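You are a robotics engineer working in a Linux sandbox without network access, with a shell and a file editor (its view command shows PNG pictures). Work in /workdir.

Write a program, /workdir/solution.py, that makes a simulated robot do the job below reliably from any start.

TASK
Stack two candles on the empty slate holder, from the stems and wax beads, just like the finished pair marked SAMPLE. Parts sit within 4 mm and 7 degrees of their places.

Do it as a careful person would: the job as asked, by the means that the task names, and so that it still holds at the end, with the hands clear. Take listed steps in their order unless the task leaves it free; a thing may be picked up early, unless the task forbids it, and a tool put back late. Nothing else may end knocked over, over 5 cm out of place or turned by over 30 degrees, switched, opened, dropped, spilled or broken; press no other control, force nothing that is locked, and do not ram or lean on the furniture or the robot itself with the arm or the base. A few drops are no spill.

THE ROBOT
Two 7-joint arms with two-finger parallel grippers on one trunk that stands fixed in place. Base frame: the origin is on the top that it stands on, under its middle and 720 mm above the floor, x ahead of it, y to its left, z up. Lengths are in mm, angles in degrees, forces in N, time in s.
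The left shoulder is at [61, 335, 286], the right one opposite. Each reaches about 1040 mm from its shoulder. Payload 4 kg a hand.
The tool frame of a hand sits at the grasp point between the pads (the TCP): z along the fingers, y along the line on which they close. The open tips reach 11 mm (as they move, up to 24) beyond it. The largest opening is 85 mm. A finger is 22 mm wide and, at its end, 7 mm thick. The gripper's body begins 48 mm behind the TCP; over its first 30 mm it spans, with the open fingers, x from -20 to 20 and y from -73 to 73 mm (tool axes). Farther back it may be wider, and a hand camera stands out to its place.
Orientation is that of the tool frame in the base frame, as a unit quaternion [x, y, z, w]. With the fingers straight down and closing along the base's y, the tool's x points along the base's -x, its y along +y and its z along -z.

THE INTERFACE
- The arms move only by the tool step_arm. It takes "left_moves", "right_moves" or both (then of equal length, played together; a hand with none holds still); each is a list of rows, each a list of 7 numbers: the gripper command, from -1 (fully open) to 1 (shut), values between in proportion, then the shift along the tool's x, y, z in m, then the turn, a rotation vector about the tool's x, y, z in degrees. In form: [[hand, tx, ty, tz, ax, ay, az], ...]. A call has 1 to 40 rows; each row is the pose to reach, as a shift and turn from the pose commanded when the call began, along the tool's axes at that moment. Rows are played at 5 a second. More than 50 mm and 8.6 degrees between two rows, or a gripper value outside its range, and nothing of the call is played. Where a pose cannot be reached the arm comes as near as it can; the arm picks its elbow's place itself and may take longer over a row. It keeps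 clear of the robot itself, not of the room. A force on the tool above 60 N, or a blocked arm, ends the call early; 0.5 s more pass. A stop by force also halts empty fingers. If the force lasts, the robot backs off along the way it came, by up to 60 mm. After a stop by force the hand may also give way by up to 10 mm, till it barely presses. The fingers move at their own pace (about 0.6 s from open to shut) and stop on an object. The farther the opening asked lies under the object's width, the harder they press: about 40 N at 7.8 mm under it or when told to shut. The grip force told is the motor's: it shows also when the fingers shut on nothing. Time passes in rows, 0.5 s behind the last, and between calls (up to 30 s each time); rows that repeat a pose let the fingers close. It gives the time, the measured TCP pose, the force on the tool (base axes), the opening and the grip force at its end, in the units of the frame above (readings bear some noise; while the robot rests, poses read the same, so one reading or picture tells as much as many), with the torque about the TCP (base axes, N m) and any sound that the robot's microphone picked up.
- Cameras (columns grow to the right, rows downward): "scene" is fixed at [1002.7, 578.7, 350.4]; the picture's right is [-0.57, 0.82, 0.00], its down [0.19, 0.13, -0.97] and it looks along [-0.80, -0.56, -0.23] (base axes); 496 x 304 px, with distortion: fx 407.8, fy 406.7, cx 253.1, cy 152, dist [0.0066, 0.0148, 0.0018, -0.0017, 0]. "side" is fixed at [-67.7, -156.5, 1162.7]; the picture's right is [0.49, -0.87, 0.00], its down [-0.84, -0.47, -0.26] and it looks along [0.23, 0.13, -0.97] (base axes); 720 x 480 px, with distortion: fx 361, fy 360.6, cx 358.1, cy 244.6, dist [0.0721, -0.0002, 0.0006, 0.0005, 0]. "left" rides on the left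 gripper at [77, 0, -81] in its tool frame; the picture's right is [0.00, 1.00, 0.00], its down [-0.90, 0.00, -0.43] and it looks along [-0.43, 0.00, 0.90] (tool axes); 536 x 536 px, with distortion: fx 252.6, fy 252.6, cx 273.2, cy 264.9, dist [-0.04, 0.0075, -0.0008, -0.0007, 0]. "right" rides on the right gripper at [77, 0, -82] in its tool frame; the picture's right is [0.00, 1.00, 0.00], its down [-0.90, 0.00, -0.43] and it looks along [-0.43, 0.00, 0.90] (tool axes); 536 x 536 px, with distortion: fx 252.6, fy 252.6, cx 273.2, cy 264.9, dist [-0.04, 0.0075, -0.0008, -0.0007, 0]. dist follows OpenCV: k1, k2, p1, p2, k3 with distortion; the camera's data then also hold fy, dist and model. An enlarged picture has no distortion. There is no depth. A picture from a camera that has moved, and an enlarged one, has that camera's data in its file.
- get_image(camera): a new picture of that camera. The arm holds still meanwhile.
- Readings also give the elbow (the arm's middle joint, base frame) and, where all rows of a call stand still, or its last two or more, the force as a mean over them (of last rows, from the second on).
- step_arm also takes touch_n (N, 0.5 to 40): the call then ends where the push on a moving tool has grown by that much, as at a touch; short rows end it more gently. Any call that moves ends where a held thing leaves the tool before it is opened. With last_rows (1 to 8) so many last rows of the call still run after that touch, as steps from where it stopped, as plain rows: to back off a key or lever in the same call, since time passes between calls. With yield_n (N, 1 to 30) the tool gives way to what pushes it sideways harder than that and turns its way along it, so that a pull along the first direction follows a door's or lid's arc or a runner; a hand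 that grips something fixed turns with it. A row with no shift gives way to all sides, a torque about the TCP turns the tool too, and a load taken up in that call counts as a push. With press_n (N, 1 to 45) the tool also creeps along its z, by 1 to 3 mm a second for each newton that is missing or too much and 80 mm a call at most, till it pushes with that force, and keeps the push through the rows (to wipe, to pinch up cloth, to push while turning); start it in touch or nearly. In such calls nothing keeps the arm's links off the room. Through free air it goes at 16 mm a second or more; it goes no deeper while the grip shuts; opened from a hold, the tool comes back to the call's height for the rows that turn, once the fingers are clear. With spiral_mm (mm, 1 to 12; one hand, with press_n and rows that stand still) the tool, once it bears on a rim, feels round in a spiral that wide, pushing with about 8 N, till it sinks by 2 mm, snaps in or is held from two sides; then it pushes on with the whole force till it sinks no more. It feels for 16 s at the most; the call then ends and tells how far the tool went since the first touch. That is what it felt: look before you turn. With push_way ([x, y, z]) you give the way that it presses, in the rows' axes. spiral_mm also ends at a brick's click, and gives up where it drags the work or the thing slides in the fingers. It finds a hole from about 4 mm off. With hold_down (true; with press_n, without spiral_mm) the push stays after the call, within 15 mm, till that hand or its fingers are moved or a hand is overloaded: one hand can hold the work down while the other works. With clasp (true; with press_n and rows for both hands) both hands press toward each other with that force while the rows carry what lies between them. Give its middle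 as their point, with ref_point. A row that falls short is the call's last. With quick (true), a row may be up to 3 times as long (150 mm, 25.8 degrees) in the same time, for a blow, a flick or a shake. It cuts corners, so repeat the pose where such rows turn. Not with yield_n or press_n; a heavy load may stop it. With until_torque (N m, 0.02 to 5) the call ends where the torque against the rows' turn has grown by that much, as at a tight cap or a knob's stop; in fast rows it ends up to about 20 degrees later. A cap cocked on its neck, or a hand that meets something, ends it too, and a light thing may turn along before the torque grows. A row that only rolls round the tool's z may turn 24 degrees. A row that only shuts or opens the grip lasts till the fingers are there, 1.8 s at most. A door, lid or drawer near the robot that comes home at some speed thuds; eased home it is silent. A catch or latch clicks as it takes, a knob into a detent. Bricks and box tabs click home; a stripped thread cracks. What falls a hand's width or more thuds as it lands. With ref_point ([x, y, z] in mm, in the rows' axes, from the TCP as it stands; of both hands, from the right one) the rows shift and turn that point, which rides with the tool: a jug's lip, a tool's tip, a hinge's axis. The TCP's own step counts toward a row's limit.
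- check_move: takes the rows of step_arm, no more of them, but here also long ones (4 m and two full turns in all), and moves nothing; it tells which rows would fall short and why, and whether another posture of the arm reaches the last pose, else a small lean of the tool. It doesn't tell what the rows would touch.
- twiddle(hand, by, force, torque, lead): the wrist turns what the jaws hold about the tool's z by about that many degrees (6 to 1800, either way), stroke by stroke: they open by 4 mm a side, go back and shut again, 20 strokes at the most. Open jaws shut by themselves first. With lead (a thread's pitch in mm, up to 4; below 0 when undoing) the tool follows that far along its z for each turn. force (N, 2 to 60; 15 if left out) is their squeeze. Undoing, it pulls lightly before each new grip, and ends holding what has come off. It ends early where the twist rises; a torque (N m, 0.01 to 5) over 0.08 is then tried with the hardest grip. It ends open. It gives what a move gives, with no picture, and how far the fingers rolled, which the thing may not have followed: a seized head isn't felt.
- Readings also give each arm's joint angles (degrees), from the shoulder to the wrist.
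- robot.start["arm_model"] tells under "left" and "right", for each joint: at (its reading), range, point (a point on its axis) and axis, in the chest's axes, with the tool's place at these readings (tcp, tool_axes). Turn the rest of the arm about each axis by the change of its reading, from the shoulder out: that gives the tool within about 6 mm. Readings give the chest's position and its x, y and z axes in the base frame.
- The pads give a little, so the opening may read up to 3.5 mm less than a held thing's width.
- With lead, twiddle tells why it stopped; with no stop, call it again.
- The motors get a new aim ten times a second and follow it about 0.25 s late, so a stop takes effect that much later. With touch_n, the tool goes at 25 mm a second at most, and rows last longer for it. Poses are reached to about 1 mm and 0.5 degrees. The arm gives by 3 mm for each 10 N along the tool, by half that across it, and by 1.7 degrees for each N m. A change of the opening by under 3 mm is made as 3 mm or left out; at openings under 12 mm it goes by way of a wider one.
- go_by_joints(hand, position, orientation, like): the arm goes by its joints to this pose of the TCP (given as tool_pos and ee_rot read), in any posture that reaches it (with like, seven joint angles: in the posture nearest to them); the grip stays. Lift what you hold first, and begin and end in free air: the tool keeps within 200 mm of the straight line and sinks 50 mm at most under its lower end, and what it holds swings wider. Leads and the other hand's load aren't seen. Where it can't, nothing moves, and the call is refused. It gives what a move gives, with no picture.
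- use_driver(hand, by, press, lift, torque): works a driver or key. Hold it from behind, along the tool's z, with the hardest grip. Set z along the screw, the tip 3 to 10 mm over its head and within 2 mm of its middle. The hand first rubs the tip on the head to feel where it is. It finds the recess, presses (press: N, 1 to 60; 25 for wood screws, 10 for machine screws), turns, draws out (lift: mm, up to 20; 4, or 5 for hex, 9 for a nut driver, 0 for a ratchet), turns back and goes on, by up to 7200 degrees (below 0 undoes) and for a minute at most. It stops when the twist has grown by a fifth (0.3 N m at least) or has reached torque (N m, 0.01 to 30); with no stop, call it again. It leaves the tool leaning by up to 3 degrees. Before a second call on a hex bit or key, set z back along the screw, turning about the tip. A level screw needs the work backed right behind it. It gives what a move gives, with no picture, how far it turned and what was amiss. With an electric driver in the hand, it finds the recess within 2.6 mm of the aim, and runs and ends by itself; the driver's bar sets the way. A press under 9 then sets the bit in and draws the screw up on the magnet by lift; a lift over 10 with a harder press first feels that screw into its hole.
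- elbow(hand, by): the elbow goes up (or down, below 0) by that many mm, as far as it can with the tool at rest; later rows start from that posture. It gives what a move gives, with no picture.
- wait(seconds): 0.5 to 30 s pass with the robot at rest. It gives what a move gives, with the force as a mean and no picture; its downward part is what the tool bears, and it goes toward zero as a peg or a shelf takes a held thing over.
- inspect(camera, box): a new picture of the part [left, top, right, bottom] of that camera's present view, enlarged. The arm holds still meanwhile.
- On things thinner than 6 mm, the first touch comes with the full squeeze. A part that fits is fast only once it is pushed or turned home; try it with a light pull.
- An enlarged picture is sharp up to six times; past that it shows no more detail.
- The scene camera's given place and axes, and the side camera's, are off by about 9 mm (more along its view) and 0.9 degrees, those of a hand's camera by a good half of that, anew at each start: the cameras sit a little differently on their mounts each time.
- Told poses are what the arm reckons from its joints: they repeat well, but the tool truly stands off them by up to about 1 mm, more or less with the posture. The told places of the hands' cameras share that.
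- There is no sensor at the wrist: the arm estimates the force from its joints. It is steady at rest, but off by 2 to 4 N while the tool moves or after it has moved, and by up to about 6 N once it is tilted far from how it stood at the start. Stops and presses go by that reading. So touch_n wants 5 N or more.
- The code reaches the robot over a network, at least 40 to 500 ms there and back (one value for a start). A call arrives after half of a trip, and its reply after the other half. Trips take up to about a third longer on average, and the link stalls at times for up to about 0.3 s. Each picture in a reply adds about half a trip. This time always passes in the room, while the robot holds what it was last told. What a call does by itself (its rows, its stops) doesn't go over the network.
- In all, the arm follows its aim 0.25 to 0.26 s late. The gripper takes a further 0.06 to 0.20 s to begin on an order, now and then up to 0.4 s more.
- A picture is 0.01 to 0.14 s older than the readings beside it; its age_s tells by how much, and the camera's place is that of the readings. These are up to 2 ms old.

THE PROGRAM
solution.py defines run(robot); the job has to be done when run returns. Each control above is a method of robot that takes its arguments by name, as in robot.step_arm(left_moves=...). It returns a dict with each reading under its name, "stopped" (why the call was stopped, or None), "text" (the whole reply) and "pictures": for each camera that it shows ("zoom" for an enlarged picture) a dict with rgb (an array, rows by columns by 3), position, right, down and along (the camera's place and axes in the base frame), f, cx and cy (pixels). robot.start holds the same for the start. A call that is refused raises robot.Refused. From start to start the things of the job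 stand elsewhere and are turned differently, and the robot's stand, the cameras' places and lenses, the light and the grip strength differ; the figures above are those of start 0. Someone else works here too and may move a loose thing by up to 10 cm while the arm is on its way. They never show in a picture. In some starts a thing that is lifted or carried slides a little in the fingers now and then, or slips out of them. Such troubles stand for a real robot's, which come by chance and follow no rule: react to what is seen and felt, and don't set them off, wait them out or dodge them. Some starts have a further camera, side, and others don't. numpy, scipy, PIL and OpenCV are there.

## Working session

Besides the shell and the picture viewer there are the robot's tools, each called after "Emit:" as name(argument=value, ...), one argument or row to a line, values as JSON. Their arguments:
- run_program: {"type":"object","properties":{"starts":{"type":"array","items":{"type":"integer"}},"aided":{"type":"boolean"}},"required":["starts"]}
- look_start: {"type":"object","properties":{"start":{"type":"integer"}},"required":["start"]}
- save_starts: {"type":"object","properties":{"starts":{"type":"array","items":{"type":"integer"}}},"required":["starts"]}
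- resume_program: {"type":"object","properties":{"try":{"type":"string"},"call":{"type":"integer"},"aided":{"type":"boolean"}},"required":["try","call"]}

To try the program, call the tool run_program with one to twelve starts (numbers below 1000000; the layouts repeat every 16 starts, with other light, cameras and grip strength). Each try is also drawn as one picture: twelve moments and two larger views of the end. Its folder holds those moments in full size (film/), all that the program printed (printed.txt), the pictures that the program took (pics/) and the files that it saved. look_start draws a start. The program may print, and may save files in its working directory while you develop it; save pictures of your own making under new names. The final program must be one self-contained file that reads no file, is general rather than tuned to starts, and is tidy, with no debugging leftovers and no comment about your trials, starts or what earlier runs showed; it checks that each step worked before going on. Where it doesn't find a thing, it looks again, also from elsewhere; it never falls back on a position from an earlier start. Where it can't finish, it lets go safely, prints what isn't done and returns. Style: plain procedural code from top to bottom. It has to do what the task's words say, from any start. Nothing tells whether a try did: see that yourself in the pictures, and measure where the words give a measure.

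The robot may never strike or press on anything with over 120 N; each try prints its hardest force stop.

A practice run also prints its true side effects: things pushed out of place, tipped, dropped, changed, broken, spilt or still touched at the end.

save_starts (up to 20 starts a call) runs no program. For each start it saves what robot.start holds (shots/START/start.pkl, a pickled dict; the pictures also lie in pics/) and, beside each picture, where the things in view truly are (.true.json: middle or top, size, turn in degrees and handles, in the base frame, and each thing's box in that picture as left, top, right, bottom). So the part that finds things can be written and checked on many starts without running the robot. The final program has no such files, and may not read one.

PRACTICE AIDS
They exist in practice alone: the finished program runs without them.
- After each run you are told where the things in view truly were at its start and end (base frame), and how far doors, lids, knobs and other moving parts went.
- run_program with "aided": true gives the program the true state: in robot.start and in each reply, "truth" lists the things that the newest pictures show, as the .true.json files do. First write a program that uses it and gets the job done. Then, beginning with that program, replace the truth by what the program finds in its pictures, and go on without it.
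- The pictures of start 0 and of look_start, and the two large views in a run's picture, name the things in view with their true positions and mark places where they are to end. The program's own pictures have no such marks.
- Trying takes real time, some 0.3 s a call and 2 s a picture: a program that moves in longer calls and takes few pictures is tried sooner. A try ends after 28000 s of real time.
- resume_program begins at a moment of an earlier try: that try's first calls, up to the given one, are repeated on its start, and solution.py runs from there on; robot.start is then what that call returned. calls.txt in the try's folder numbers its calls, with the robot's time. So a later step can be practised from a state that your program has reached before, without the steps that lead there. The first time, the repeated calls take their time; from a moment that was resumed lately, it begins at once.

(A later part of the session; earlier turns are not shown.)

Emit:
run_program(
  starts=[10,11,12,13],
  aided=true,
)

```text
start 10: the program ran to its end; ended at 5200 s after 2578 calls; force stops 0; side effects: none; picture: runs/026_start10/film.png
truly, at the start (base frame, mm): slate holder middle [183.0, -11.0, 17.0], turned 51.0 degrees; wax stem middle [-109.0, -233.0, 79.0], turned 135.0 degrees; wax stem middle [383.0, 250.0, 79.0], turned 133.0 degrees; blue wax bead middle [466.0, 292.0, 8.0], turned -112.0 degrees; pink wax bead middle [-104.0, -353.0, 14.0], turned 60.0 degrees; yellow wax bead middle [47.0, -117.0, 16.0], turned 151.0 degrees; green wax bead middle [216.0, 244.0, 11.0], turned -114.0 degrees; red wax bead middle [-13.0, -272.0, 19.0], turned 133.0 degrees; purple wax bead middle [131.0, -186.0, 12.0], turned -51.0 degrees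; orange wax bead middle [187.0, 146.0, 11.0], turned 52.0 degrees; white wax bead middle [342.0, 55.0, 14.0], turned -157.0 degrees; teal wax bead middle [-155.0, -205.0, 14.0], turned 21.0 degrees; brown wax bead middle [412.0, 116.0, 19.0], turned 48.0 degrees; right bead board middle [353.0, 163.0, 15.0], turned 43.0 degrees
truly, at the end (base frame, mm): slate holder middle [183.0, -11.0, 17.0], turned 51.0 degrees; wax stem middle [147.0, -57.0, 89.0], turned 8.0 degrees; wax stem middle [193.0, 39.0, 88.0], turned 27.0 degrees; blue wax bead middle [146.0, -57.0, 42.0], turned -139.0 degrees; pink wax bead middle [147.0, -57.0, 64.0], turned -46.0 degrees; yellow wax bead middle [146.0, -56.0, 88.0], turned 135.0 degrees; green wax bead middle [147.0, -57.0, 109.0], turned -58.0 degrees; red wax bead middle [148.0, -57.0, 133.0], turned 141.0 degrees; purple wax bead middle [225.0, 32.0, 55.0], turned -100.0 degrees; orange wax bead middle [269.0, -86.0, 11.0], turned 150.0 degrees; white wax bead middle [342.0, 55.0, 14.0], turned -157.0 degrees; teal wax bead middle [-155.0, -205.0, 14.0], turned 21.0 degrees; brown wax bead middle [411.0, 115.0, 19.0], turned 48.0 degrees
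The sample shows, from the bottom up: [['blue', 'pink', 'yellow', 'green', 'red'], ['purple', 'orange', 'white', 'teal', 'brown']]
Not done, these parts are not seated: white, orange, teal, brown
TRUTH n 12 worst off 336.3 tilt 155 z [11, 14, 14, 19, 42, 55, 64, 88, 88, 89, 109, 133]

start 11: the program ran to its end; ended at 1060 s after 460 calls; force stops 0; side effects: none; picture: runs/026_start11/film.png
truly, at the start (base frame, mm): slate holder middle [159.0, -116.0, 17.0], turned -64.0 degrees; wax stem middle [-180.0, -304.0, 79.0], turned 135.0 degrees; wax stem middle [304.0, 180.0, 79.0], turned 135.0 degrees; blue wax bead middle [467.0, 161.0, 8.0], turned 66.0 degrees; pink wax bead middle [-30.0, -270.0, 20.0], turned 66.0 degrees; yellow wax bead middle [-93.0, -179.0, 16.0], turned 68.0 degrees; green wax bead middle [113.0, 128.0, 11.0], turned 130.0 degrees; red wax bead middle [-6.0, -389.0, 13.0], turned 1.0 degrees; purple wax bead middle [-122.0, -283.0, 16.0], turned 42.0 degrees; orange wax bead middle [96.0, 50.0, 11.0], turned -36.0 degrees; white wax bead middle [269.0, 132.0, 14.0], turned 68.0 degrees; teal wax bead middle [-283.0, -325.0, 14.0], turned 8.0 degrees; brown wax bead middle [238.0, 10.0, 19.0], turned -44.0 degrees; right bead board middle [276.0, 92.0, 15.0], turned 45.0 degrees
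truly, at the end (base frame, mm): slate holder middle [159.0, -116.0, 17.0], turned -64.0 degrees; wax stem middle [185.0, -167.0, 89.0], turned 104.0 degrees; wax stem middle [133.0, -64.0, 89.0], turned -90.0 degrees; blue wax bead middle [185.0, -168.0, 42.0], turned 166.0 degrees; pink wax bead middle [185.0, -167.0, 64.0], turned 103.0 degrees; yellow wax bead middle [186.0, -168.0, 88.0], turned 74.0 degrees; green wax bead middle [185.0, -168.0, 109.0], turned -176.0 degrees; red wax bead middle [184.0, -168.0, 133.0], turned 83.0 degrees; purple wax bead middle [133.0, -64.0, 44.0], turned 4.0 degrees; orange wax bead middle [133.0, -64.0, 65.0], turned -28.0 degrees; white wax bead middle [134.0, -64.0, 84.0], turned 62.0 degrees; teal wax bead middle [133.0, -64.0, 106.0], turned -82.0 degrees; brown wax bead middle [133.0, -64.0, 133.0], turned -57.0 degrees
The sample shows, from the bottom up: [['blue', 'pink', 'yellow', 'green', 'red'], ['purple', 'orange', 'white', 'teal', 'brown']]
Both candles are stacked.
TRUTH n 12 worst off 1.6 tilt 0 z [42, 44, 64, 65, 84, 88, 89, 89, 106, 109, 133, 133]

start 12: the program ran to its end; ended at 8544 s after 3080 calls; force stops 0; side effects: none; picture: runs/026_start12/film.png
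truly, at the start (base frame, mm): slate holder middle [36.0, -158.0, 17.0], turned -128.0 degrees; wax stem middle [-250.0, -375.0, 79.0], turned 135.0 degrees; wax stem middle [258.0, 111.0, 79.0], turned 137.0 degrees; blue wax bead middle [322.0, 81.0, 14.0], turned -16.0 degrees; pink wax bead middle [-208.0, -546.0, 14.0], turned -26.0 degrees; yellow wax bead middle [-180.0, -235.0, 13.0], turned -99.0 degrees; green wax bead middle [160.0, 143.0, 11.0], turned -163.0 degrees; red wax bead middle [-165.0, -399.0, 19.0], turned -44.0 degrees; purple wax bead middle [-75.0, -318.0, 16.0], turned 135.0 degrees; orange wax bead middle [78.0, 106.0, 11.0], turned -46.0 degrees; white wax bead middle [153.0, -9.0, 14.0], turned 49.0 degrees; teal wax bead middle [-317.0, -410.0, 14.0], turned 38.0 degrees; brown wax bead middle [199.0, -51.0, 19.0], turned -32.0 degrees; right bead board middle [234.0, 22.0, 15.0], turned 47.0 degrees
truly, at the end (base frame, mm): slate holder middle [36.0, -158.0, 17.0], turned -127.0 degrees; wax stem middle [1.0, -204.0, 89.0], turned -21.0 degrees; wax stem middle [45.0, -109.0, 88.0], turned -8.0 degrees; blue wax bead middle [1.0, -205.0, 42.0], turned 140.0 degrees; pink wax bead middle [1.0, -205.0, 64.0], turned 109.0 degrees; yellow wax bead middle [1.0, -204.0, 88.0], turned 80.0 degrees; green wax bead middle [1.0, -204.0, 109.0], turned -60.0 degrees; red wax bead middle [1.0, -205.0, 133.0], turned -104.0 degrees; purple wax bead middle [77.0, -114.0, 55.0], turned -68.0 degrees; orange wax bead middle [124.0, -231.0, 11.0], turned -85.0 degrees; white wax bead middle [153.0, -10.0, 14.0], turned 49.0 degrees; teal wax bead middle [-317.0, -410.0, 14.0], turned 38.0 degrees; brown wax bead middle [199.0, -51.0, 19.0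], turned -32.0 degrees
The sample shows, from the bottom up: [['blue', 'pink', 'yellow', 'green', 'red'], ['purple', 'orange', 'white', 'teal', 'brown']]
Not done, these parts are not seated: white, orange, teal, brown
TRUTH n 12 worst off 378.8 tilt 155 z [11, 14, 14, 19, 42, 55, 64, 88, 88, 89, 109, 133]

start 13: the program ran to its end; ended at 2244 s after 937 calls; force stops 0; side effects: none; picture: runs/026_start13/film.png
truly, at the start (base frame, mm): slate holder middle [132.0, -100.0, 17.0], turned 93.0 degrees; wax stem middle [-180.0, -304.0, 79.0], turned 135.0 degrees; wax stem middle [304.0, 180.0, 79.0], turned 135.0 degrees; blue wax bead middle [479.0, 118.0, 8.0], turned 71.0 degrees; pink wax bead middle [-201.0, -410.0, 14.0], turned 2.0 degrees; yellow wax bead middle [-80.0, -135.0, 13.0], turned -139.0 degrees; green wax bead middle [147.0, 87.0, 15.0], turned -76.0 degrees; red wax bead middle [-126.0, -465.0, 13.0], turned 31.0 degrees; purple wax bead middle [-4.0, -200.0, 16.0], turned -103.0 degrees; orange wax bead middle [226.0, 192.0, 11.0], turned -103.0 degrees; white wax bead middle [246.0, 96.0, 14.0], turned 50.0 degrees; teal wax bead middle [-232.0, -200.0, 14.0], turned -6.0 degrees; brown wax bead middle [308.0, 42.0, 19.0], turned -50.0 degrees; right bead board middle [276.0, 92.0, 15.0], turned 45.0 degrees
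truly, at the end (base frame, mm): slate holder middle [132.0, -100.0, 17.0], turned 93.0 degrees; wax stem middle [135.0, -158.0, 89.0], turned 84.0 degrees; wax stem middle [129.0, -43.0, 89.0], turned -155.0 degrees; blue wax bead middle [136.0, -160.0, 42.0], turned 153.0 degrees; pink wax bead middle [135.0, -158.0, 64.0], turned -88.0 degrees; yellow wax bead middle [134.0, -158.0, 88.0], turned -108.0 degrees; green wax bead middle [135.0, -159.0, 109.0], turned 8.0 degrees; red wax bead middle [136.0, -158.0, 133.0], turned 41.0 degrees; purple wax bead middle [129.0, -43.0, 44.0], turned -144.0 degrees; orange wax bead middle [128.0, -43.0, 65.0], turned 41.0 degrees; white wax bead middle [129.0, -43.0, 84.0], turned 57.0 degrees; teal wax bead middle [129.0, -43.0, 106.0], turned -155.0 degrees; brown wax bead middle [128.0, -45.0, 133.0], turned 0.0 degrees
The sample shows, from the bottom up: [['blue', 'pink', 'yellow', 'green', 'red'], ['purple', 'orange', 'white', 'teal', 'brown']]
Both candles are stacked.
TRUTH n 12 worst off 3.1 tilt 180 z [42, 44, 64, 65, 84, 88, 89, 89, 106, 109, 133, 133]
```

```bash
cd /workdir; head -32 runs/026_start10/trace.txt | cut -c1-250; echo; head -28 runs/026_start12/trace.txt | cut -c1-250
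```

```text
[46|13|165] first stem right 20 room 1.00 measured <[-109.3, -232.4, 79.1] t0.2 err[-0.3, 0.6, 0.1] t0 1.00/0.97/0.38/1.00>
[48|13|171]    down [0.4, 0.0, 0.5] None
[50|13|175]    held 9.9 force 13.7 asked 7.3
[52|13|180] ! dropped on purpose first stem [-3.8, -195.4, 188.4]
[53|13|183] ! lost first stem [10.6, -185.2, 192.5] None
[69|20|209] ! examined <[47.5, -187.5, 10.0] t90.0 err[-3.5, -1.5, -1.0] t90 > <[51.2, -186.2, 11.0] t90.0 err[0.2, -0.2, 0.0] t90 0.96/0.95/0.94/1.00>
[74|22|224] first stem right 55 room 1.00 measured <[50.6, -186.6, 11.0] t89.6 err[-0.4, -0.6, 0.0] t90 1.00/0.92/0.81/0.86>
[76|22|230]    down [0.4, -0.5, 0.4] None
[78|22|234]    held 9.7 force 6.3 asked 7.3
[83|24|246]    in hand <[168.9, -59.3, 128.8] t0.9 err[0.9, 0.7, -0.2] t1 1.00/0.83/0.92/0.53> stem [] socket [146.9, -57.0, 34.0] False drop 0.0
[88|25|266] refused it found no way there; nothing moved [75.0, 37.0, -19.0, 92.0, 13.0, 96.0, -37.0]
[96|27|288]    in hand None stem [] socket [146.9, -56.4, 34.0] False drop 0.0
[98|29|288]    in hand <[160.5, -40.9, 126.9] t0.6 err[-0.5, 0.1, -2.1] t1 1.00/0.80/0.96/0.55> stem [] socket [146.9, -56.4, 34.0] False drop 0.0
[100|29|296]    lowered -2.5 None
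[103|30|300]    check <[145.9, -55.8, 89.0] t1.5 err[0.9, 0.2, -0.0] t1 1.00/0.88/0.88/0.96>
[111|32|314] second stem left 20 room 1.00 measured <[383.7, 251.0, 79.2] t0.1 err[0.7, 1.0, 0.2] t0 1.00/0.74/0.92/1.00>
[113|32|320]    down [0.3, 0.3, -0.4] None
[115|32|325]    held 9.9 force 6.7 asked 7.3
[117|32|330] ! dropped on purpose second stem [284.3, 65.3, 185.5]
[118|32|332] ! lost second stem [245.4, 35.8, 180.7] None
[140|39|413] ! examined <[325.0, 27.5, 10.0] t90.0 err[-2.0, 1.5, -1.0] t90 > <[321.8, 32.7, 10.9] t89.9 err[-5.2, 6.7, -0.1] t90 0.95/0.88/0.88/1.00>
[148|41|429] second stem right 55 room 0.18 measured <[321.6, 33.7, 10.8] t88.5 err[-5.4, 7.7, -0.2] t90 1.00/0.83/0.27/0.98>
[150|41|436]    down [-0.1, 0.2, -0.2] None
[152|41|440]    held 9.7 force 6.7 asked 7.3
[156|43|448]    in hand <[243.6, 34.7, 123.2] t1.5 err[2.6, 0.7, 3.2] t178 1.00/0.72/0.31/0.68> stem [] socket [218.2, 33.4, 34.0] True drop 0.0
[158|43|455]    lowered 0.3 stopped in row 18 (right hand): the force on the tool changed by as much as was asked; the commanded pose now 
[161|44|459]    check <[212.4, 31.8, 88.8] t4.6 err[9.4, 1.8, 2.8] t163 1.00/0.81/0.81/1.00>
[169|46|474] blue left 32 room 1.00 measured <[466.0, 292.7, 8.1] t0.2 err[0.0, 0.7, 0.1] t0 1.00/0.69/0.97/1.00>
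[171|46|480]    down [0.1, 0.3, 0.6] None
[173|46|485]    held 48.9 force 18.3 asked 46.0
[175|46|489] ! dropped on purpose blue [453.1, 195.4, 120.3]
[176|46|491] ! lost blue [389.9, 73.0, 149.0] None

[45|13|167] first stem right 20 room 1.00 measured <[-249.9, -372.5, 78.6] t0.1 err[0.1, 2.5, -0.4] t0 1.00/0.89/0.85/1.00>
[47|13|172]    down [-0.5, 0.3, 0.3] None
[49|13|177]    held 10.1 force 7.2 asked 7.3
[51|13|181] ! dropped on purpose first stem [-197.7, -258.1, 190.3]
[52|13|184] ! lost first stem [-145.0, -215.2, 185.1] None
[81|20|245] ! examined <[-405.0, 202.5, 10.0] t90.0 err[12.0, 316.5, 5.0] t90 >
[110|27|298] ! examined <[-407.5, -115.0, 10.0] t90.0 err[9.5, -1.0, 5.0] t90 > <[-416.5, -114.3, 5.2] t89.9 err[0.5, -0.3, 0.2] t90 1.00/0.97/0.88/1.00>
[132|29|352] first stem right 70 room 1.00 measured <[-416.4, -112.0, 5.2] t89.7 err[0.6, 2.0, 0.2] t90 1.00/0.95/0.88/1.00>
[134|29|357]    down [-0.1, 0.4, 0.9] None
[136|29|361]    held 9.4 force 6.7 asked 7.3
[142|31|376]    in hand None stem [] socket [1.1, -204.8, 34.0] False drop 0.0
[152|34|414]    in hand None stem [] socket [1.3, -204.7, 34.0] False drop 0.0
[154|36|414]    in hand None stem [] socket [1.3, -204.7, 34.0] False drop 0.0
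[156|38|414]    in hand None stem [] socket [1.3, -204.7, 34.0] False drop 0.0
[158|40|414]    in hand None stem [] socket [1.3, -204.7, 34.0] False drop 0.0
[160|42|414]    in hand None stem [] socket [1.3, -204.7, 34.0] False drop 0.0
[162|44|414]    in hand None stem [] socket [1.3, -204.7, 34.0] False drop 0.0
[174|44|449] ! set down first stem [-416.7, -111.4, 4.9] [-0.0, 0.6, 0.8]
[192|51|479] ! examined <[-415.0, -110.0, 10.0] t90.0 err[3.0, 4.0, 5.0] t90 > <[-417.1, -113.2, 5.0] t90.0 err[0.9, 0.8, 0.0] t90 1.00/0.98/0.98/1.00>
[199|53|493] first stem right 55 room 1.00 measured <[-416.7, -111.3, 5.3] t89.9 err[1.3, 2.7, 0.3] t90 1.00/0.96/0.85/1.00>
[201|53|498]    down [0.2, 0.2, 1.4] None
[203|53|503]    held 9.4 force 6.8 asked 7.3
[210|55|522]    in hand None stem [] socket [9.2, -204.8, 34.0] False drop 0.0
[219|58|557]    in hand None stem [] socket [7.8, -196.5, 34.0] False drop 0.0
[221|60|557]    in hand None stem [] socket [7.8, -196.5, 34.0] False drop 0.0
[223|62|557]    in hand <[18.2, -178.0, 128.0] t1.2 err[0.2, -0.0, -2.0] t1 1.00/0.84/0.92/0.48> stem [] socket [7.8, -196.5, 34.0] False drop 0.0
[225|62|563]    lowered 15.9 stopped in row 10 (right hand): the force on the tool changed by as much as was asked; the commanded pose now 
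[228|64|564]    in hand None stem [] socket [7.8, -196.5, 34.0] False drop 0.0
```

```bash
cd /workdir && wc -l src/* && cat src/00_head* src/10_kin* src/20_move* src/25_go*
```

```text
   83 src/00_head.py
  169 src/10_kin.py
  138 src/20_move.py
  107 src/25_go.py
  220 src/30_see.py
  187 src/35_find.py
   56 src/36_sample.py
  246 src/40_plan.py
  103 src/50_survey.py
  409 src/60_work.py
 1718 total
"""Stacks two candles from stems and wax beads on the empty slate holder, as the sample shows them.

The hand cameras survey the table, read the sample and measure every part before it is taken and again
before it is seated. Lengths are in mm, angles in degrees. A thing is a dict with its name, kind, centre
and axes; its last axis runs along its bore or its length.
"""
import cv2
import numpy as np
from scipy.optimize import least_squares
from scipy.spatial.transform import Rotation

UP = np.array([0.0, 0.0, 1.0])
HANDS = ("left", "right")

# The robot and the room. A block is [x, y, heading, half length, half width, rounding, bottom, top].
FRAME_BLOCKS = [[60, -330, 0, 0, 0, 47, 0, 240], [60, 330, 0, 0, 0, 47, 0, 240],
                [20, -330, 0, 18, 28, 6, 0, 85], [20, 330, 0, 18, 28, 6, 0, 85],
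                [60, -332, 0, 0, 0, 62, 225, 335], [60, 332, 0, 0, 0, 62, 225, 335],
                [0, 0, 0, 0, 0, 52, 0, 48], [0, 0, 0, 0, 0, 47, 48, 90],
                [20, 0, 0, 50, 25, 3, 85, 109], [-60, 0, 0, 20, 0, 37, 85, 121]]
FRAME_RODS = [([-6, 0, 110], [-235, 0, 980], 23), ([-230, 0, 900], [-230, 0, 1100], 130)]
WALL_NORMAL, WALL, TABLE_FRONT = np.array([-0.7071, 0.7071, 0.0]), 430.0, -350.0
LINK_FLOOR, CLUTTER_TOP = 70.0, 80.0
JOINT_RESERVE = np.array([8, 8, 8, 3, 8, 6, 8])
JOINT_WEIGHT = np.array([1.0, 1.2, 0.9, 1.0, 0.6, 0.6, 0.25])
PARKED = {"left": [-45, 5, 0, 100, 0, 75], "right": [-50, 5, 0, 100, 0, 75]}
PATH_GAPS = [30.0, 24.0, 18.0]
TOUCH, SLACK_GRIP = 7.0, 2.0
# Wax cracks in a hard grip, so the fingers are asked to close only so far under a part's width.
BEAD_SQUEEZE, STEM_SQUEEZE = 4.0, 2.7
# Leans of the hand from a part's axis in order of preference: to seat it, and to move a bead into the open.
LEANS = dict(bead=[32, 25, 42, 52], stem=[20, 10, 28, 55], lying=[55, 70, 42, -55, -70, 85, -85, 30])
CLEARING_LEANS = dict(bead=[0, 15, -15, 32, -30, 52], lying=[30, 50, 70, 88, -50, -70, -88, 115, 140, -115, -140])

# The parts: radius and height, and outlines as (radius, height above the middle).
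KINDS = dict(blue="disc", white="disc", yellow="saucer", purple="saucer", green="drum", orange="drum",
             pink="ball", teal="ball", red="cone", brown="cone")
SIZES = dict(disc=(25, 16), saucer=(22.5, 20), drum=(16.5, 22), ball=(18, 28), cone=(19, 26), stem=(5, 146))
PROFILES = dict(disc=[(17, -8), (24.1, -6.5), (25, -4.5), (25, 4.5), (24.1, 6.5), (17, 8)],
                saucer=[(13, -10), (22.5, -4.7), (22.5, 4.7), (13, 10)],
                drum=[(15, -11), (16.5, -9.5), (16.5, 9.5), (15, 11)],
                ball=[(np.sqrt(18 ** 2 - z ** 2), z) for z in np.linspace(-14, 14, 9)],
                cone=[(17, -13), (19, -11), (19, -5), (8.5, 13)],
                stem=[(5, -73), (5, 56), (2.55, 65)])
STEMS = ("first stem", "second stem")
STEM_RADIUS, STEM_LENGTH = SIZES["stem"]
BORE, STACK_ROOM, STEM_PLAY = 5.65, 120, 13.0
SLATE, SLATE_TOP = (100, 42.5), 14.0
SOCKET_X, SOCKET_RADIUS, SOCKET_FLOOR, SOCKET_TOP = 58.0, 15.0, 16.0, 34.0
BOARD, BOARD_TOP, BLOCK_TOP = (117.5, 77.5), 6.0, 30.0
CANDLE_TOP = SOCKET_FLOOR + STEM_LENGTH

# Colours as ranges of hue, saturation and value, once the table's colour has been set right.
TABLE_COLOUR = np.array([0.54, 0.615, 0.525])
PALETTE = dict(blue=[(217, 234), (0.42, 1), (0.15, 2)], white=[(15, 70), (0, 0.16), (0.55, 2)],
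               yellow=[(45, 64), (0.47, 1), (0.4, 2)], purple=[(280, 300), (0.36, 1), (0.15, 2)],
               green=[(98, 118), (0.41, 1), (0.15, 2)], orange=[(21, 32), (0.58, 1), (0.55, 2)],
               pink=[(342, 360), (0.22, 0.5), (0.4, 2)], teal=[(165, 182), (0.45, 1), (0.12, 2)],
               red=[(-3, 10), (0.6, 1), (0.22, 2)], brown=[(19, 30), (0.55, 0.75), (0.12, 0.47)],
               board=[(21, 31), (0.4, 0.55), (0.33, 0.68)], slate=[(0, 360), (0, 0.06), (0.24, 0.46)],
               cream=[(40, 55), (0.24, 0.46), (0.44, 2)], table=[(85, 150), (0.1, 0.33), (0.15, 2)])
# A lying stem is paler, as it faces the light.
PALETTE["pale cream"] = [(41, 62), (0.12, 0.46), (0.44, 2)]
# On a stem the flanks of a bead lie in the shade of the beads above it.
PALETTE.update({name + " flank": PALETTE[name] for name in KINDS})
PALETTE.update({"orange flank": [(18, 32), (0.68, 1), (0.3, 2)], "brown flank": [(22, 31), (0.5, 0.62), (0.15, 0.47)],
                "pink flank": [(325, 360), (0.25, 0.5), (0.28, 2)], "purple flank": [(280, 305), (0.38, 1), (0.15, 2)]})
# The least shares of a thing that a fit must have in view, on outer edges, on inner edges and in its colour.
LEAST_SHARES = dict(bead=(0.55, 0.6, 0.45, 0.25), stem=(0.3, 0.5, 0.2, 0.3),
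                    holder=(0.4, 0.45, 0.4, 0.3), board=(0.4, 0.5, 0.5, 0.4))

# A level grid over the table, and views that sweep it: hand, aim, distance, heading and slant.
CELL = 2.5
GRID = np.stack(np.meshgrid(np.arange(-520, 760, CELL), np.arange(-720, 560, CELL)), -1)
ON_TABLE = (GRID @ WALL_NORMAL[:2] > TABLE_FRONT) & (GRID @ WALL_NORMAL[:2] < WALL)
SWEEP = [("left", [340, 150, 0], 390, 20, 14), ("left", [340, 150, 0], 390, -120, 14),
         ("left", [130, -80, 0], 390, -30, 14), ("left", [130, -80, 0], 390, -170, 14),
         ("left", [-60, 175, 70], 380, 175, 42), ("right", [130, -80, 0], 390, 20, 14),
         ("right", [130, -80, 0], 390, 160, 14), ("right", [-60, 175, 70], 430, 135, 42),
         ("right", [-130, -250, 0], 390, 100, 14), ("right", [-150, -400, 0], 390, 120, 14),
         ("right", [-150, -400, 0], 390, -120, 14)]


# ---------------------------------------------------------------- geometry helpers

def unit(v):
    v = np.asarray(v, float)
    return v / np.maximum(np.linalg.norm(v, axis=-1, keepdims=True), 1e-9)


def norm(v):
    return np.linalg.norm(v, axis=-1)


def angle_between(a, b):
    return np.degrees(np.arccos(np.clip((unit(a) * unit(b)).sum(-1), -1, 1)))


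def turn(axis, degrees):
    return Rotation.from_rotvec(np.multiply.outer(np.radians(degrees), unit(axis))).as_matrix()


def frame_of(axis):
    """Three axes as columns, the last along the given one."""
    side = unit(np.cross([0, 1.0, 0] if abs(axis[2]) > 0.82 else UP, axis))
    return np.column_stack([side, np.cross(axis, side), axis])


def hand_axes(heading, lean):
    """The tool leans out of the vertical towards a heading, camera uppermost, jaws level."""
    return turn(UP, heading) @ turn([0, 1, 0], -np.asarray(lean, float)) @ np.diag([1.0, -1, -1])


# ---------------------------------------------------------------- arm kinematics

def read_arm(start, hand):
    """The arm's model, with its joints kept off their ends and away from singular postures."""
    arm = {key: np.array(value, float) for key, value in start["arm_model"][hand].items()}
    arm["axis"], arm["chest"] = unit(arm["axis"]), np.array(start["chest position"], float)
    arm["low"] = np.maximum(arm["range"][:, 0] + JOINT_RESERVE, [-180, -25, -115, 20, -130, 14, -180])
    arm["high"] = np.minimum(arm["range"][:, 1] - JOINT_RESERVE, [180, 100, 115, 180, 130, 180, 180])
    return arm


def forward(arm, q):
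    """Tool places, tool axes, joint points and joint axes for rows of joint angles."""
    q = np.atleast_2d(q)
    R = np.tile(np.eye(3), (len(q), 1, 1))
    shift = np.tile(arm["chest"], (len(q), 1))
    points, axes = [], []
    for i in range(7):
        point, axis = arm["point"][i], arm["axis"][i]
        points.append(R @ point + shift)
        axes.append(R @ axis)
        R = R @ turn(axis, q[:, i] - arm["at"][i])
        shift = points[-1] - R @ point
    return R @ arm["tcp"] + shift, R @ arm["tool_axes"].T, np.stack(points, 1), np.stack(axes, 1)


def follow(arm, q, p, R, steps=4):
    """The joint angles nearest to q that reach the poses, and which of them are in range."""
    q = np.atleast_2d(q).astype(float)
    for step in range(steps + 1):
        at, now, points, axes = forward(arm, q)
        miss = np.hstack([(p - at) / 300, Rotation.from_matrix(R @ now.transpose(0, 2, 1)).as_rotvec()])
        if step < steps:
            J = np.concatenate([np.cross(axes, (at[:, None] - points) / 300), axes], 2)
            gain = np.linalg.solve(J.transpose(0, 2, 1) @ J + 1e-4 * np.eye(6), miss[..., None])
            q = q + np.clip(np.degrees((J @ gain)[..., 0]), -25, 25)
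    return q, (norm(miss) < 4e-3) & (joint_room(arm, q) > 0)


def joint_room(arm, q):
    """Degrees left to the nearest joint end, less a reserve."""
    return np.minimum(q - arm["low"], arm["high"] - q).min(-1)


def postures(arm, p, R):
    """Elbow-up postures for each pose: the pose's index and the joint angles."""
    _, rest, points, axes = (a[0] for a in forward(arm, np.zeros(7)))
    sign = np.sign(axes[:, 1] + axes[:, 2])
    shoulder = points[1]
    upper, fore = points[3, 2] - points[1, 2], points[5, 2] - points[3, 2]
    line = p - R[:, :, 2] * norm(arm["tcp"] - arm["point"][5]) - shoulder
    length = norm(line)
    swings = np.radians(np.arange(-60, 61, 15))
    index = np.repeat(np.flatnonzero((length > 235) & (length < upper + fore - 10)), len(swings))
    if not len(index):
        return index, np.zeros((0, 7))
    swing = np.resize(swings, len(index))[:, None]
    line, length = line[index], length[index, None]
    side = unit(np.cross(UP, line))
    along = (upper ** 2 - fore ** 2 + length ** 2) / (2 * length)
    out = np.cross(unit(line), side) * np.cos(swing) + side * np.sin(swing)
    elbow = unit(line) * along + out * np.sqrt(upper ** 2 - along ** 2)
    hinge = unit(np.cross(elbow, line))
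    upper_axes = np.stack([np.cross(hinge, unit(elbow)), hinge, unit(elbow)], 2)
    bend = angle_between(elbow, line - elbow)
    wrist_axes = (upper_axes @ turn([0, 1, 0], bend)).transpose(0, 2, 1) @ R[index] @ rest.T
    q = np.column_stack([euler_zyz(upper_axes), bend, euler_zyz(wrist_axes)])
    leaning_back = q * [1, -1, 1, 1, 1, 1, 1] + [180, 0, 180, 0, 0, 0, 0]
    q, index = np.vstack([q, leaning_back]), np.tile(index, 2)
    q = (q * sign + 180) % 360 - 180
    near = joint_room(arm, q) > -5
    if not near.any():
        return index[near], q[near]
    q, good = follow(arm, q[near], p[index[near]], R[index[near]], 3)
    return index[near][good], q[good]


def euler_zyz(R):
    return np.degrees(np.column_stack([np.arctan2(R[:, 1, 2], R[:, 0, 2]), np.arccos(np.clip(R[:, 2, 2], -1, 1)),
                                       np.arctan2(R[:, 2, 1], -R[:, 2, 0])]))


# ---------------------------------------------------------------- clearances

def tip_reach(opening):
    """How far the finger tips stand out beyond the TCP."""
    return float(np.interp(opening, [0, 20, 43, 60, 75, 85], [24, 23.8, 22, 19, 15, 11]))


def hand_balls(opening):
    """The hand as balls [x, y, z, radius] in the tool frame."""
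    gap, tip = opening / 2, tip_reach(opening)
    half = [[x, gap + 3.5, tip - 3.5, 3.5] for x in (-7.5, 0, 7.5)]
    half += [[x, gap + 7, tip - back, 7] for x in (-4.5, 4.5) for back in (13, 25, 37)]
    knee, root = np.array([gap + 21, tip - 55]), np.array([57, -72 - opening / 6])
    half += [[x, *(knee + (root - knee) * k), 12] for x in (-6, 6) for k in (0, 0.5, 1)]
    half += [[0, 24, -85, 20], [0, 14, -66, 19], [62, 30, -153, 19]]
    middle = [[0, 0, -125, 41], [0, 0, -165, 41], [-41, 0, -96, 21], [-41, 0, -112, 21],
              [12, 0, -56, 8], [82, 0, -99, 20], [52, 0, -116, 10], [62, 0, -153, 19]]
    return np.array(half + [[x, -y, z, r] for x, y, z, r in half] + middle)


def placed(balls, p, R):
    """Tool-frame balls at each of the poses."""
    centres = p[:, None] + balls[:, :3] @ R.transpose(0, 2, 1)
    return np.concatenate([centres, np.broadcast_to(balls[:, 3:], centres.shape[:2] + (1,))], 2)


def link_balls(p, points):
    """Upper arm (6 balls), forearm (6) and wrist (3) for each posture."""
    runs = [(points[:, 1], points[:, 3], np.linspace(0.2, 1, 6), [50, 48, 48, 48, 52, 64]),
            (points[:, 3], points[:, 5], np.linspace(0.17, 1, 6), [52, 44, 42, 42, 46, 54]),
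            (points[:, 5], p, np.array([0.13, 0.25, 0.36]), [44, 40, 39])]
    centres = np.concatenate([a[:, None] + (b - a)[:, None] * k[:, None] for a, b, k, _ in runs], 1)
    radii = np.concatenate([run[3] for run in runs]).astype(float)
    return np.concatenate([centres, np.broadcast_to(radii[:, None], centres.shape[:2] + (1,))], 2)


def gap_to_blocks(balls, blocks):
    """Least gap to upright blocks [x, y, heading, half length, half width, rounding, bottom, top]."""
    gap = np.full(balls.shape[:-1], 999.0)
    for x, y, heading, long, wide, rounding, bottom, top in blocks:
        c, s = np.cos(np.radians(heading)), np.sin(np.radians(heading))
        dx, dy = balls[..., 0] - x, balls[..., 1] - y
        flat = np.hypot(np.maximum(abs(c * dx + s * dy) - long, 0), np.maximum(abs(c * dy - s * dx) - wide, 0)) - rounding
        high = np.maximum(bottom - balls[..., 2], balls[..., 2] - top)
        gap = np.minimum(gap, np.hypot(np.maximum(flat, 0), np.maximum(high, 0)) + np.minimum(np.maximum(flat, high), 0))
    return (gap - balls[..., 3]).min(-1)


def gap_to_rod(balls, a, b, radius):
    a, b = np.asarray(a, float)[..., None, :], np.asarray(b, float)[..., None, :]
    k = np.clip(((balls[..., :3] - a) * (b - a)).sum(-1) / ((b - a) ** 2).sum(-1), 0, 1)
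    return (norm(balls[..., :3] - a - (b - a) * k[..., None]) - balls[..., 3] - radius).min(-1)


def gap_to_frame(balls):
    """Least gap to the robot's fixed parts: arm bases and camera mast."""
    return np.minimum.reduce([gap_to_blocks(balls, FRAME_BLOCKS)] + [gap_to_rod(balls, *rod) for rod in FRAME_RODS])


# ---------------------------------------------------------------- moving the arms

def call(job, name, **arguments):
    reply = getattr(job["robot"], name)(**arguments)
    if "left_tool_pos" in reply:
        job["now"] = reply
    return reply


def other(hand):
    return "left" if hand == "right" else "right"


def joints(job, hand):
    return np.array(job["now"][hand + "_joint angles"], float)


def tool_pose(job, hand):
    return np.array(job["now"][hand + "_tool_pos"], float), Rotation.from_quat(job["now"][hand + "_ee_rot"]).as_matrix()


def opening_of(job, hand):
    return float(job["now"][hand + "_opening"])


def arm_rods(job, hand, q):
    """An arm as thick rods, for the other arm to keep away from."""
    p, R, points, _ = (a[0] for a in forward(job["arms"][hand], q))
    return [(points[1], points[3], 62), (points[3], points[5], 56), (points[5], p - 140 * R[:, 2], 45),
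            (p - 150 * R[:, 2] + 20 * R[:, 0], p - 45 * R[:, 2], 85)]


def gaps(arm, q, balls, blocks, rods):
    """For each posture the least gap to the robot itself, and the least gap to the things."""
    p, R, points, _ = forward(arm, q)
    tool, links = placed(balls, p, R), link_balls(p, points)
    both = np.concatenate([tool, links], 1)
    own = [gap_to_frame(both[:, np.r_[:len(balls), len(balls) + 3:len(balls) + 15]]),
           gap_to_rod(tool, points[:, 1], points[:, 3], 48),
           (WALL - both[..., :3] @ WALL_NORMAL - both[..., 3]).min(1),
           (links[..., 2] - links[..., 3]).min(1) - LINK_FLOOR]
    own += [gap_to_rod(both, *rod) - 15 for rod in rods]
    return np.minimum.reduce(own), gap_to_blocks(both, blocks)


def clear_share(room, a, b, margin):
    """How much of each straight joint move from a row of a to a row of b is clear; less margin will do near the room's ends."""
    a, b = np.broadcast_arrays(np.atleast_2d(a), np.atleast_2d(b))
    own_end, things_end = room["end gaps"]
    counts = (norm((b - a) * JOINT_WEIGHT) / 2.5).astype(int) + 1
    done, alive = np.zeros(len(a), int), np.arange(len(a))
    while len(alive):
        k = np.minimum((done[alive, None] + np.arange(1, 9)) / counts[alive, None], 1)
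        q = (a[alive, None] + (b - a)[alive, None] * k[..., None]).reshape(-1, 7)
        own, things = gaps(room["arm"], q, room["balls"], room["blocks"], room["rods"])
        away = norm((q[:, None] - room["ends"]) * JOINT_WEIGHT)
        good = own > np.minimum((own_end - 2 + 0.4 * np.maximum(away - 6, 0)).min(1), margin)
        good &= things > np.minimum((things_end - 2 + 0.6 * np.maximum(away - 3, 0)).min(1), margin)
        good &= forward(room["arm"], q)[0][:, 2] > room["lowest"]
        run = np.cumprod(good.reshape(-1, 8), 1).sum(1)
        done[alive] += run
        alive = alive[(run == 8) & (done[alive] < counts[alive])]
    return np.minimum(done / counts, 1)


def connect(room, random):
    """Grows a tree of clear moves from each end of the room till they meet; gives the path and its margin, or None."""
    arm, (start, goal) = room["arm"], room["ends"]
    if clear_share(room, start, goal, PATH_GAPS[0])[0] == 1:
        return room["ends"], PATH_GAPS[0]
    trees = [([start], [-1]), ([goal], [-1])]
    for attempt, margin in enumerate(np.repeat(PATH_GAPS, 8)):
        aims = start + (goal - start) * random.random((24, 1)) + random.normal(size=(24, 7)) * (10 + 3 * attempt)
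        aims, tips = np.clip(aims, arm["low"], arm["high"]), []
        for nodes, parents in trees[::1 if attempt % 2 else -1]:
            known = np.array(nodes)
            nearest = norm((aims[:, None] - known) * JOINT_WEIGHT).argmin(1)
            share = clear_share(room, known[nearest], aims, margin)
            aims = known[nearest] + (aims - known[nearest]) * share[:, None]
            tips.append(len(nodes) + np.arange(len(aims)))
            nodes += list(aims)
            parents += list(nearest)
        if (share == 1).any():
            halves = [[], []]
            for half, (nodes, parents), tip in zip(halves, trees, tips[::1 if attempt % 2 else -1]):
                at = tip[(share == 1).argmax()]
                while at >= 0:
                    half.append(nodes[at])
                    at = parents[at]
            rest, path = halves[0][::-1] + halves[1][1:], [start]
            while len(rest) > 1:
                reach = np.flatnonzero(clear_share(room, rest[0], rest[1:], margin) == 1)
                rest = rest[(reach[-1] if len(reach) else 0) + 1:]
                path.append(rest[0])
            return np.array(path), margin
    return None


def carrying_cost(arm, paths):
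    """The length of each path, counted for more where the tool is high up or near the table's edge."""
    moves = np.diff(paths, axis=1)
    q = paths[:, :-1, None] + moves[:, :, None] * (np.arange(6)[:, None] + 0.5) / 6
    p = forward(arm, q.reshape(-1, 7))[0].reshape(q.shape[:3] + (3,))
    risk = 1 + np.maximum(p[..., 2] - 200, 0) / 60 + np.clip((TABLE_FRONT + 130 - p @ WALL_NORMAL) / 25, 0, 10)
    return (norm(moves * JOINT_WEIGHT) * risk.mean(2) + 20).sum(1)


def kept_low(room, random, path, margin):
    """The path, bent so that it runs low and over the table where there is room for that."""
    arm = room["arm"]
    best, least = path, carrying_cost(arm, path[None])[0]
    if len(path) == 2:
        path = np.array([path[0], path.mean(0), path[1]])
    for spread in np.geomspace(20, 4, 16):
        if least < 1.3 * norm((path[-1] - path[0]) * JOINT_WEIGHT) + 20 * len(path):
            break
        tries = np.tile(path, (100, 1, 1))
        tries[:, 1:-1] += random.normal(size=(100, len(path) - 2, 7)) * spread * random.random((100, len(path) - 2, 1))
        tries[:, 1:-1] = np.clip(tries[:, 1:-1], arm["low"], arm["high"])
        costs = carrying_cost(arm, tries)
        picks = np.argsort(costs)[[0, 1, 2, 4, 6, 9, 13, 18]]
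        clear = clear_share(room, tries[picks, :-1].reshape(-1, 7), tries[picks, 1:].reshape(-1, 7), margin).reshape(8, -1).min(1) == 1
        if clear.any():
            path, cost = tries[picks[clear][0]], costs[picks[clear][0]]
            best, least = (path, cost) if cost < least else (best, least)
    return best


def find_path(job, hand, start, goal, balls, resting, carrying):
    """Postures from start to goal with clear straight joint moves between them, past the other arm at rest; or None."""
    arm, ends = job["arms"][hand], np.array([start, goal])
    room = dict(arm=arm, ends=ends, balls=balls, blocks=obstacles(job), rods=arm_rods(job, other(hand), resting),
                lowest=min(forward(arm, ends)[0][:, 2].min() - 10, 110))
    room["end gaps"] = gaps(arm, ends, balls, room["blocks"], room["rods"])
    found = connect(room, job["random"])
    return found and (kept_low(room, job["random"], *found) if carrying else found[0])


def grip_value(opening):
    return float(np.clip(1 - opening / 42.5, -1, 1))


def set_opening(job, hand, opening):
    job["grip"][hand] = grip_value(opening)
    call(job, "step_arm", **{hand + "_moves": [[job["grip"][hand], 0, 0, 0, 0, 0, 0]] * 3})


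def gripping(job, hand):
    """Whether something keeps the fingers from the opening asked."""
    asked = (1 - job["grip"][hand]) * 42.5
    return job["now"][hand + "_grip_force"] > SLACK_GRIP or opening_of(job, hand) > asked + 1.4


def glide(job, hand, way, R=None, **options):
    """Straight moves through (place, mm a row), turning on the first; tells whether they ran to their end."""
    start, axes = tool_pose(job, hand)
    spin = np.zeros(3) if R is None else Rotation.from_matrix(axes.T @ R).as_rotvec(degrees=True)
    rows, at = [], start
    for place, step in way:
        count = int(min(max(norm(place - at) / step, 0 if rows else norm(spin) / 4) + 1, 40 - len(rows) - len(way)))
        shares = np.linspace(0, 1, max(count, 1) + 1)[1:]
        rows += [[job["grip"][hand], *((at + (place - at) * k - start) @ axes / 1000), *(spin * (1 if rows else k))] for k in shares]
        at = place
    return call(job, "step_arm", **{hand + "_moves": rows}, **options)["stopped"] is None


def arrive(job, hand, plan):
    """Brings the tool to the free pose at which a plan starts; tells whether it got there."""
    def close_by(distance, degrees):
        p, R = tool_pose(job, hand)
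        return norm(p - plan["start"]) < distance and np.degrees(Rotation.from_matrix(R.T @ plan["R"]).magnitude()) < degrees

    if not close_by(15, 12) and not (park(job, other(hand)) and travel(job, hand, plan["posture"])):
        return False
    return close_by(3, 2) or (glide(job, hand, [(plan["start"], 10)], plan["R"]) and close_by(4, 3))


def carried_balls(job, hand):
    """The hand with whatever it holds."""
    balls = hand_balls(opening_of(job, hand))
    held = job["held"][hand]
    return balls if held is None else np.vstack([balls, thing_balls(held)])


def travel(job, hand, goal):
    """Takes the arm to a posture along a clear path; tells whether it got there."""
    arm, holding = job["arms"][hand], job["held"][hand] is not None
    for attempt in range(4):
        path = find_path(job, hand, joints(job, hand), goal, carried_balls(job, hand), joints(job, other(hand)), holding)
        if path is None:
            return False
        on_course = True
        for corner in path[1:]:
            start = joints(job, hand)
            for q in legs(arm, start, corner, 1 + attempt):
                p, R = (a[0] for a in forward(arm, q)[:2])
                try:
                    reply = call(job, "go_by_joints", hand=hand, position=p.tolist(), like=q.tolist(),
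                                 orientation=Rotation.from_matrix(R).as_quat().tolist())
                except job["robot"].Refused as refusal:
                    trace("refused", refusal, q.round())
                    on_course = False
                    break
                if holding and lost_hold(job, hand):
                    return False
                off = norm(forward(arm, joints(job, hand))[2][0] - forward(arm, q)[2][0]).max()
                if reply["stopped"] or off > 35 or abs(joints(job, hand) - q).max() > 45:
                    trace("off course", reply["stopped"], q.round(), joints(job, hand))
                    on_course = False
                    break
            if not on_course:
                break
        if on_course:
            return True
    return False


def legs(arm, start, end, fineness):
    """Postures along a straight joint move, spaced so that the tool stays near the chord of each leg."""
    for count in range(1, 9):
        q = start + (end - start) * np.linspace(0, 1, 2 * count + 1)[:, None]
        p = forward(arm, q)[0]
        bulge = p[1::2] - (p[:-1:2] + p[2::2]) / 2
        if norm(bulge).max() < 35 and abs(end - start)[:6].max() / count < 70 and abs(end - start)[6] / count < 130:
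            break
    return start + (end - start) * np.linspace(0, 1, count * fineness + 1)[1:, None]


def parked(job, hand):
    return np.append(PARKED[hand], np.clip(joints(job, hand)[6], -160, 160))


def park(job, hand):
    return abs(joints(job, hand) - parked(job, hand)).max() < 15 or travel(job, hand, parked(job, hand))


def lost_hold(job, hand):
    """Whether the hand is empty; a part that has slipped out of it is entered as fallen."""
    if job["held"][hand] and not gripping(job, hand):
        trace("! lost", job["held"][hand]["name"], tool_pose(job, hand)[0], job["now"]["stopped"])
        job["lost"][job["held"][hand]["name"]] = tool_pose(job, hand)[0] * [1, 1, 0]
        job["held"][hand] = None
    return job["held"][hand] is None
```

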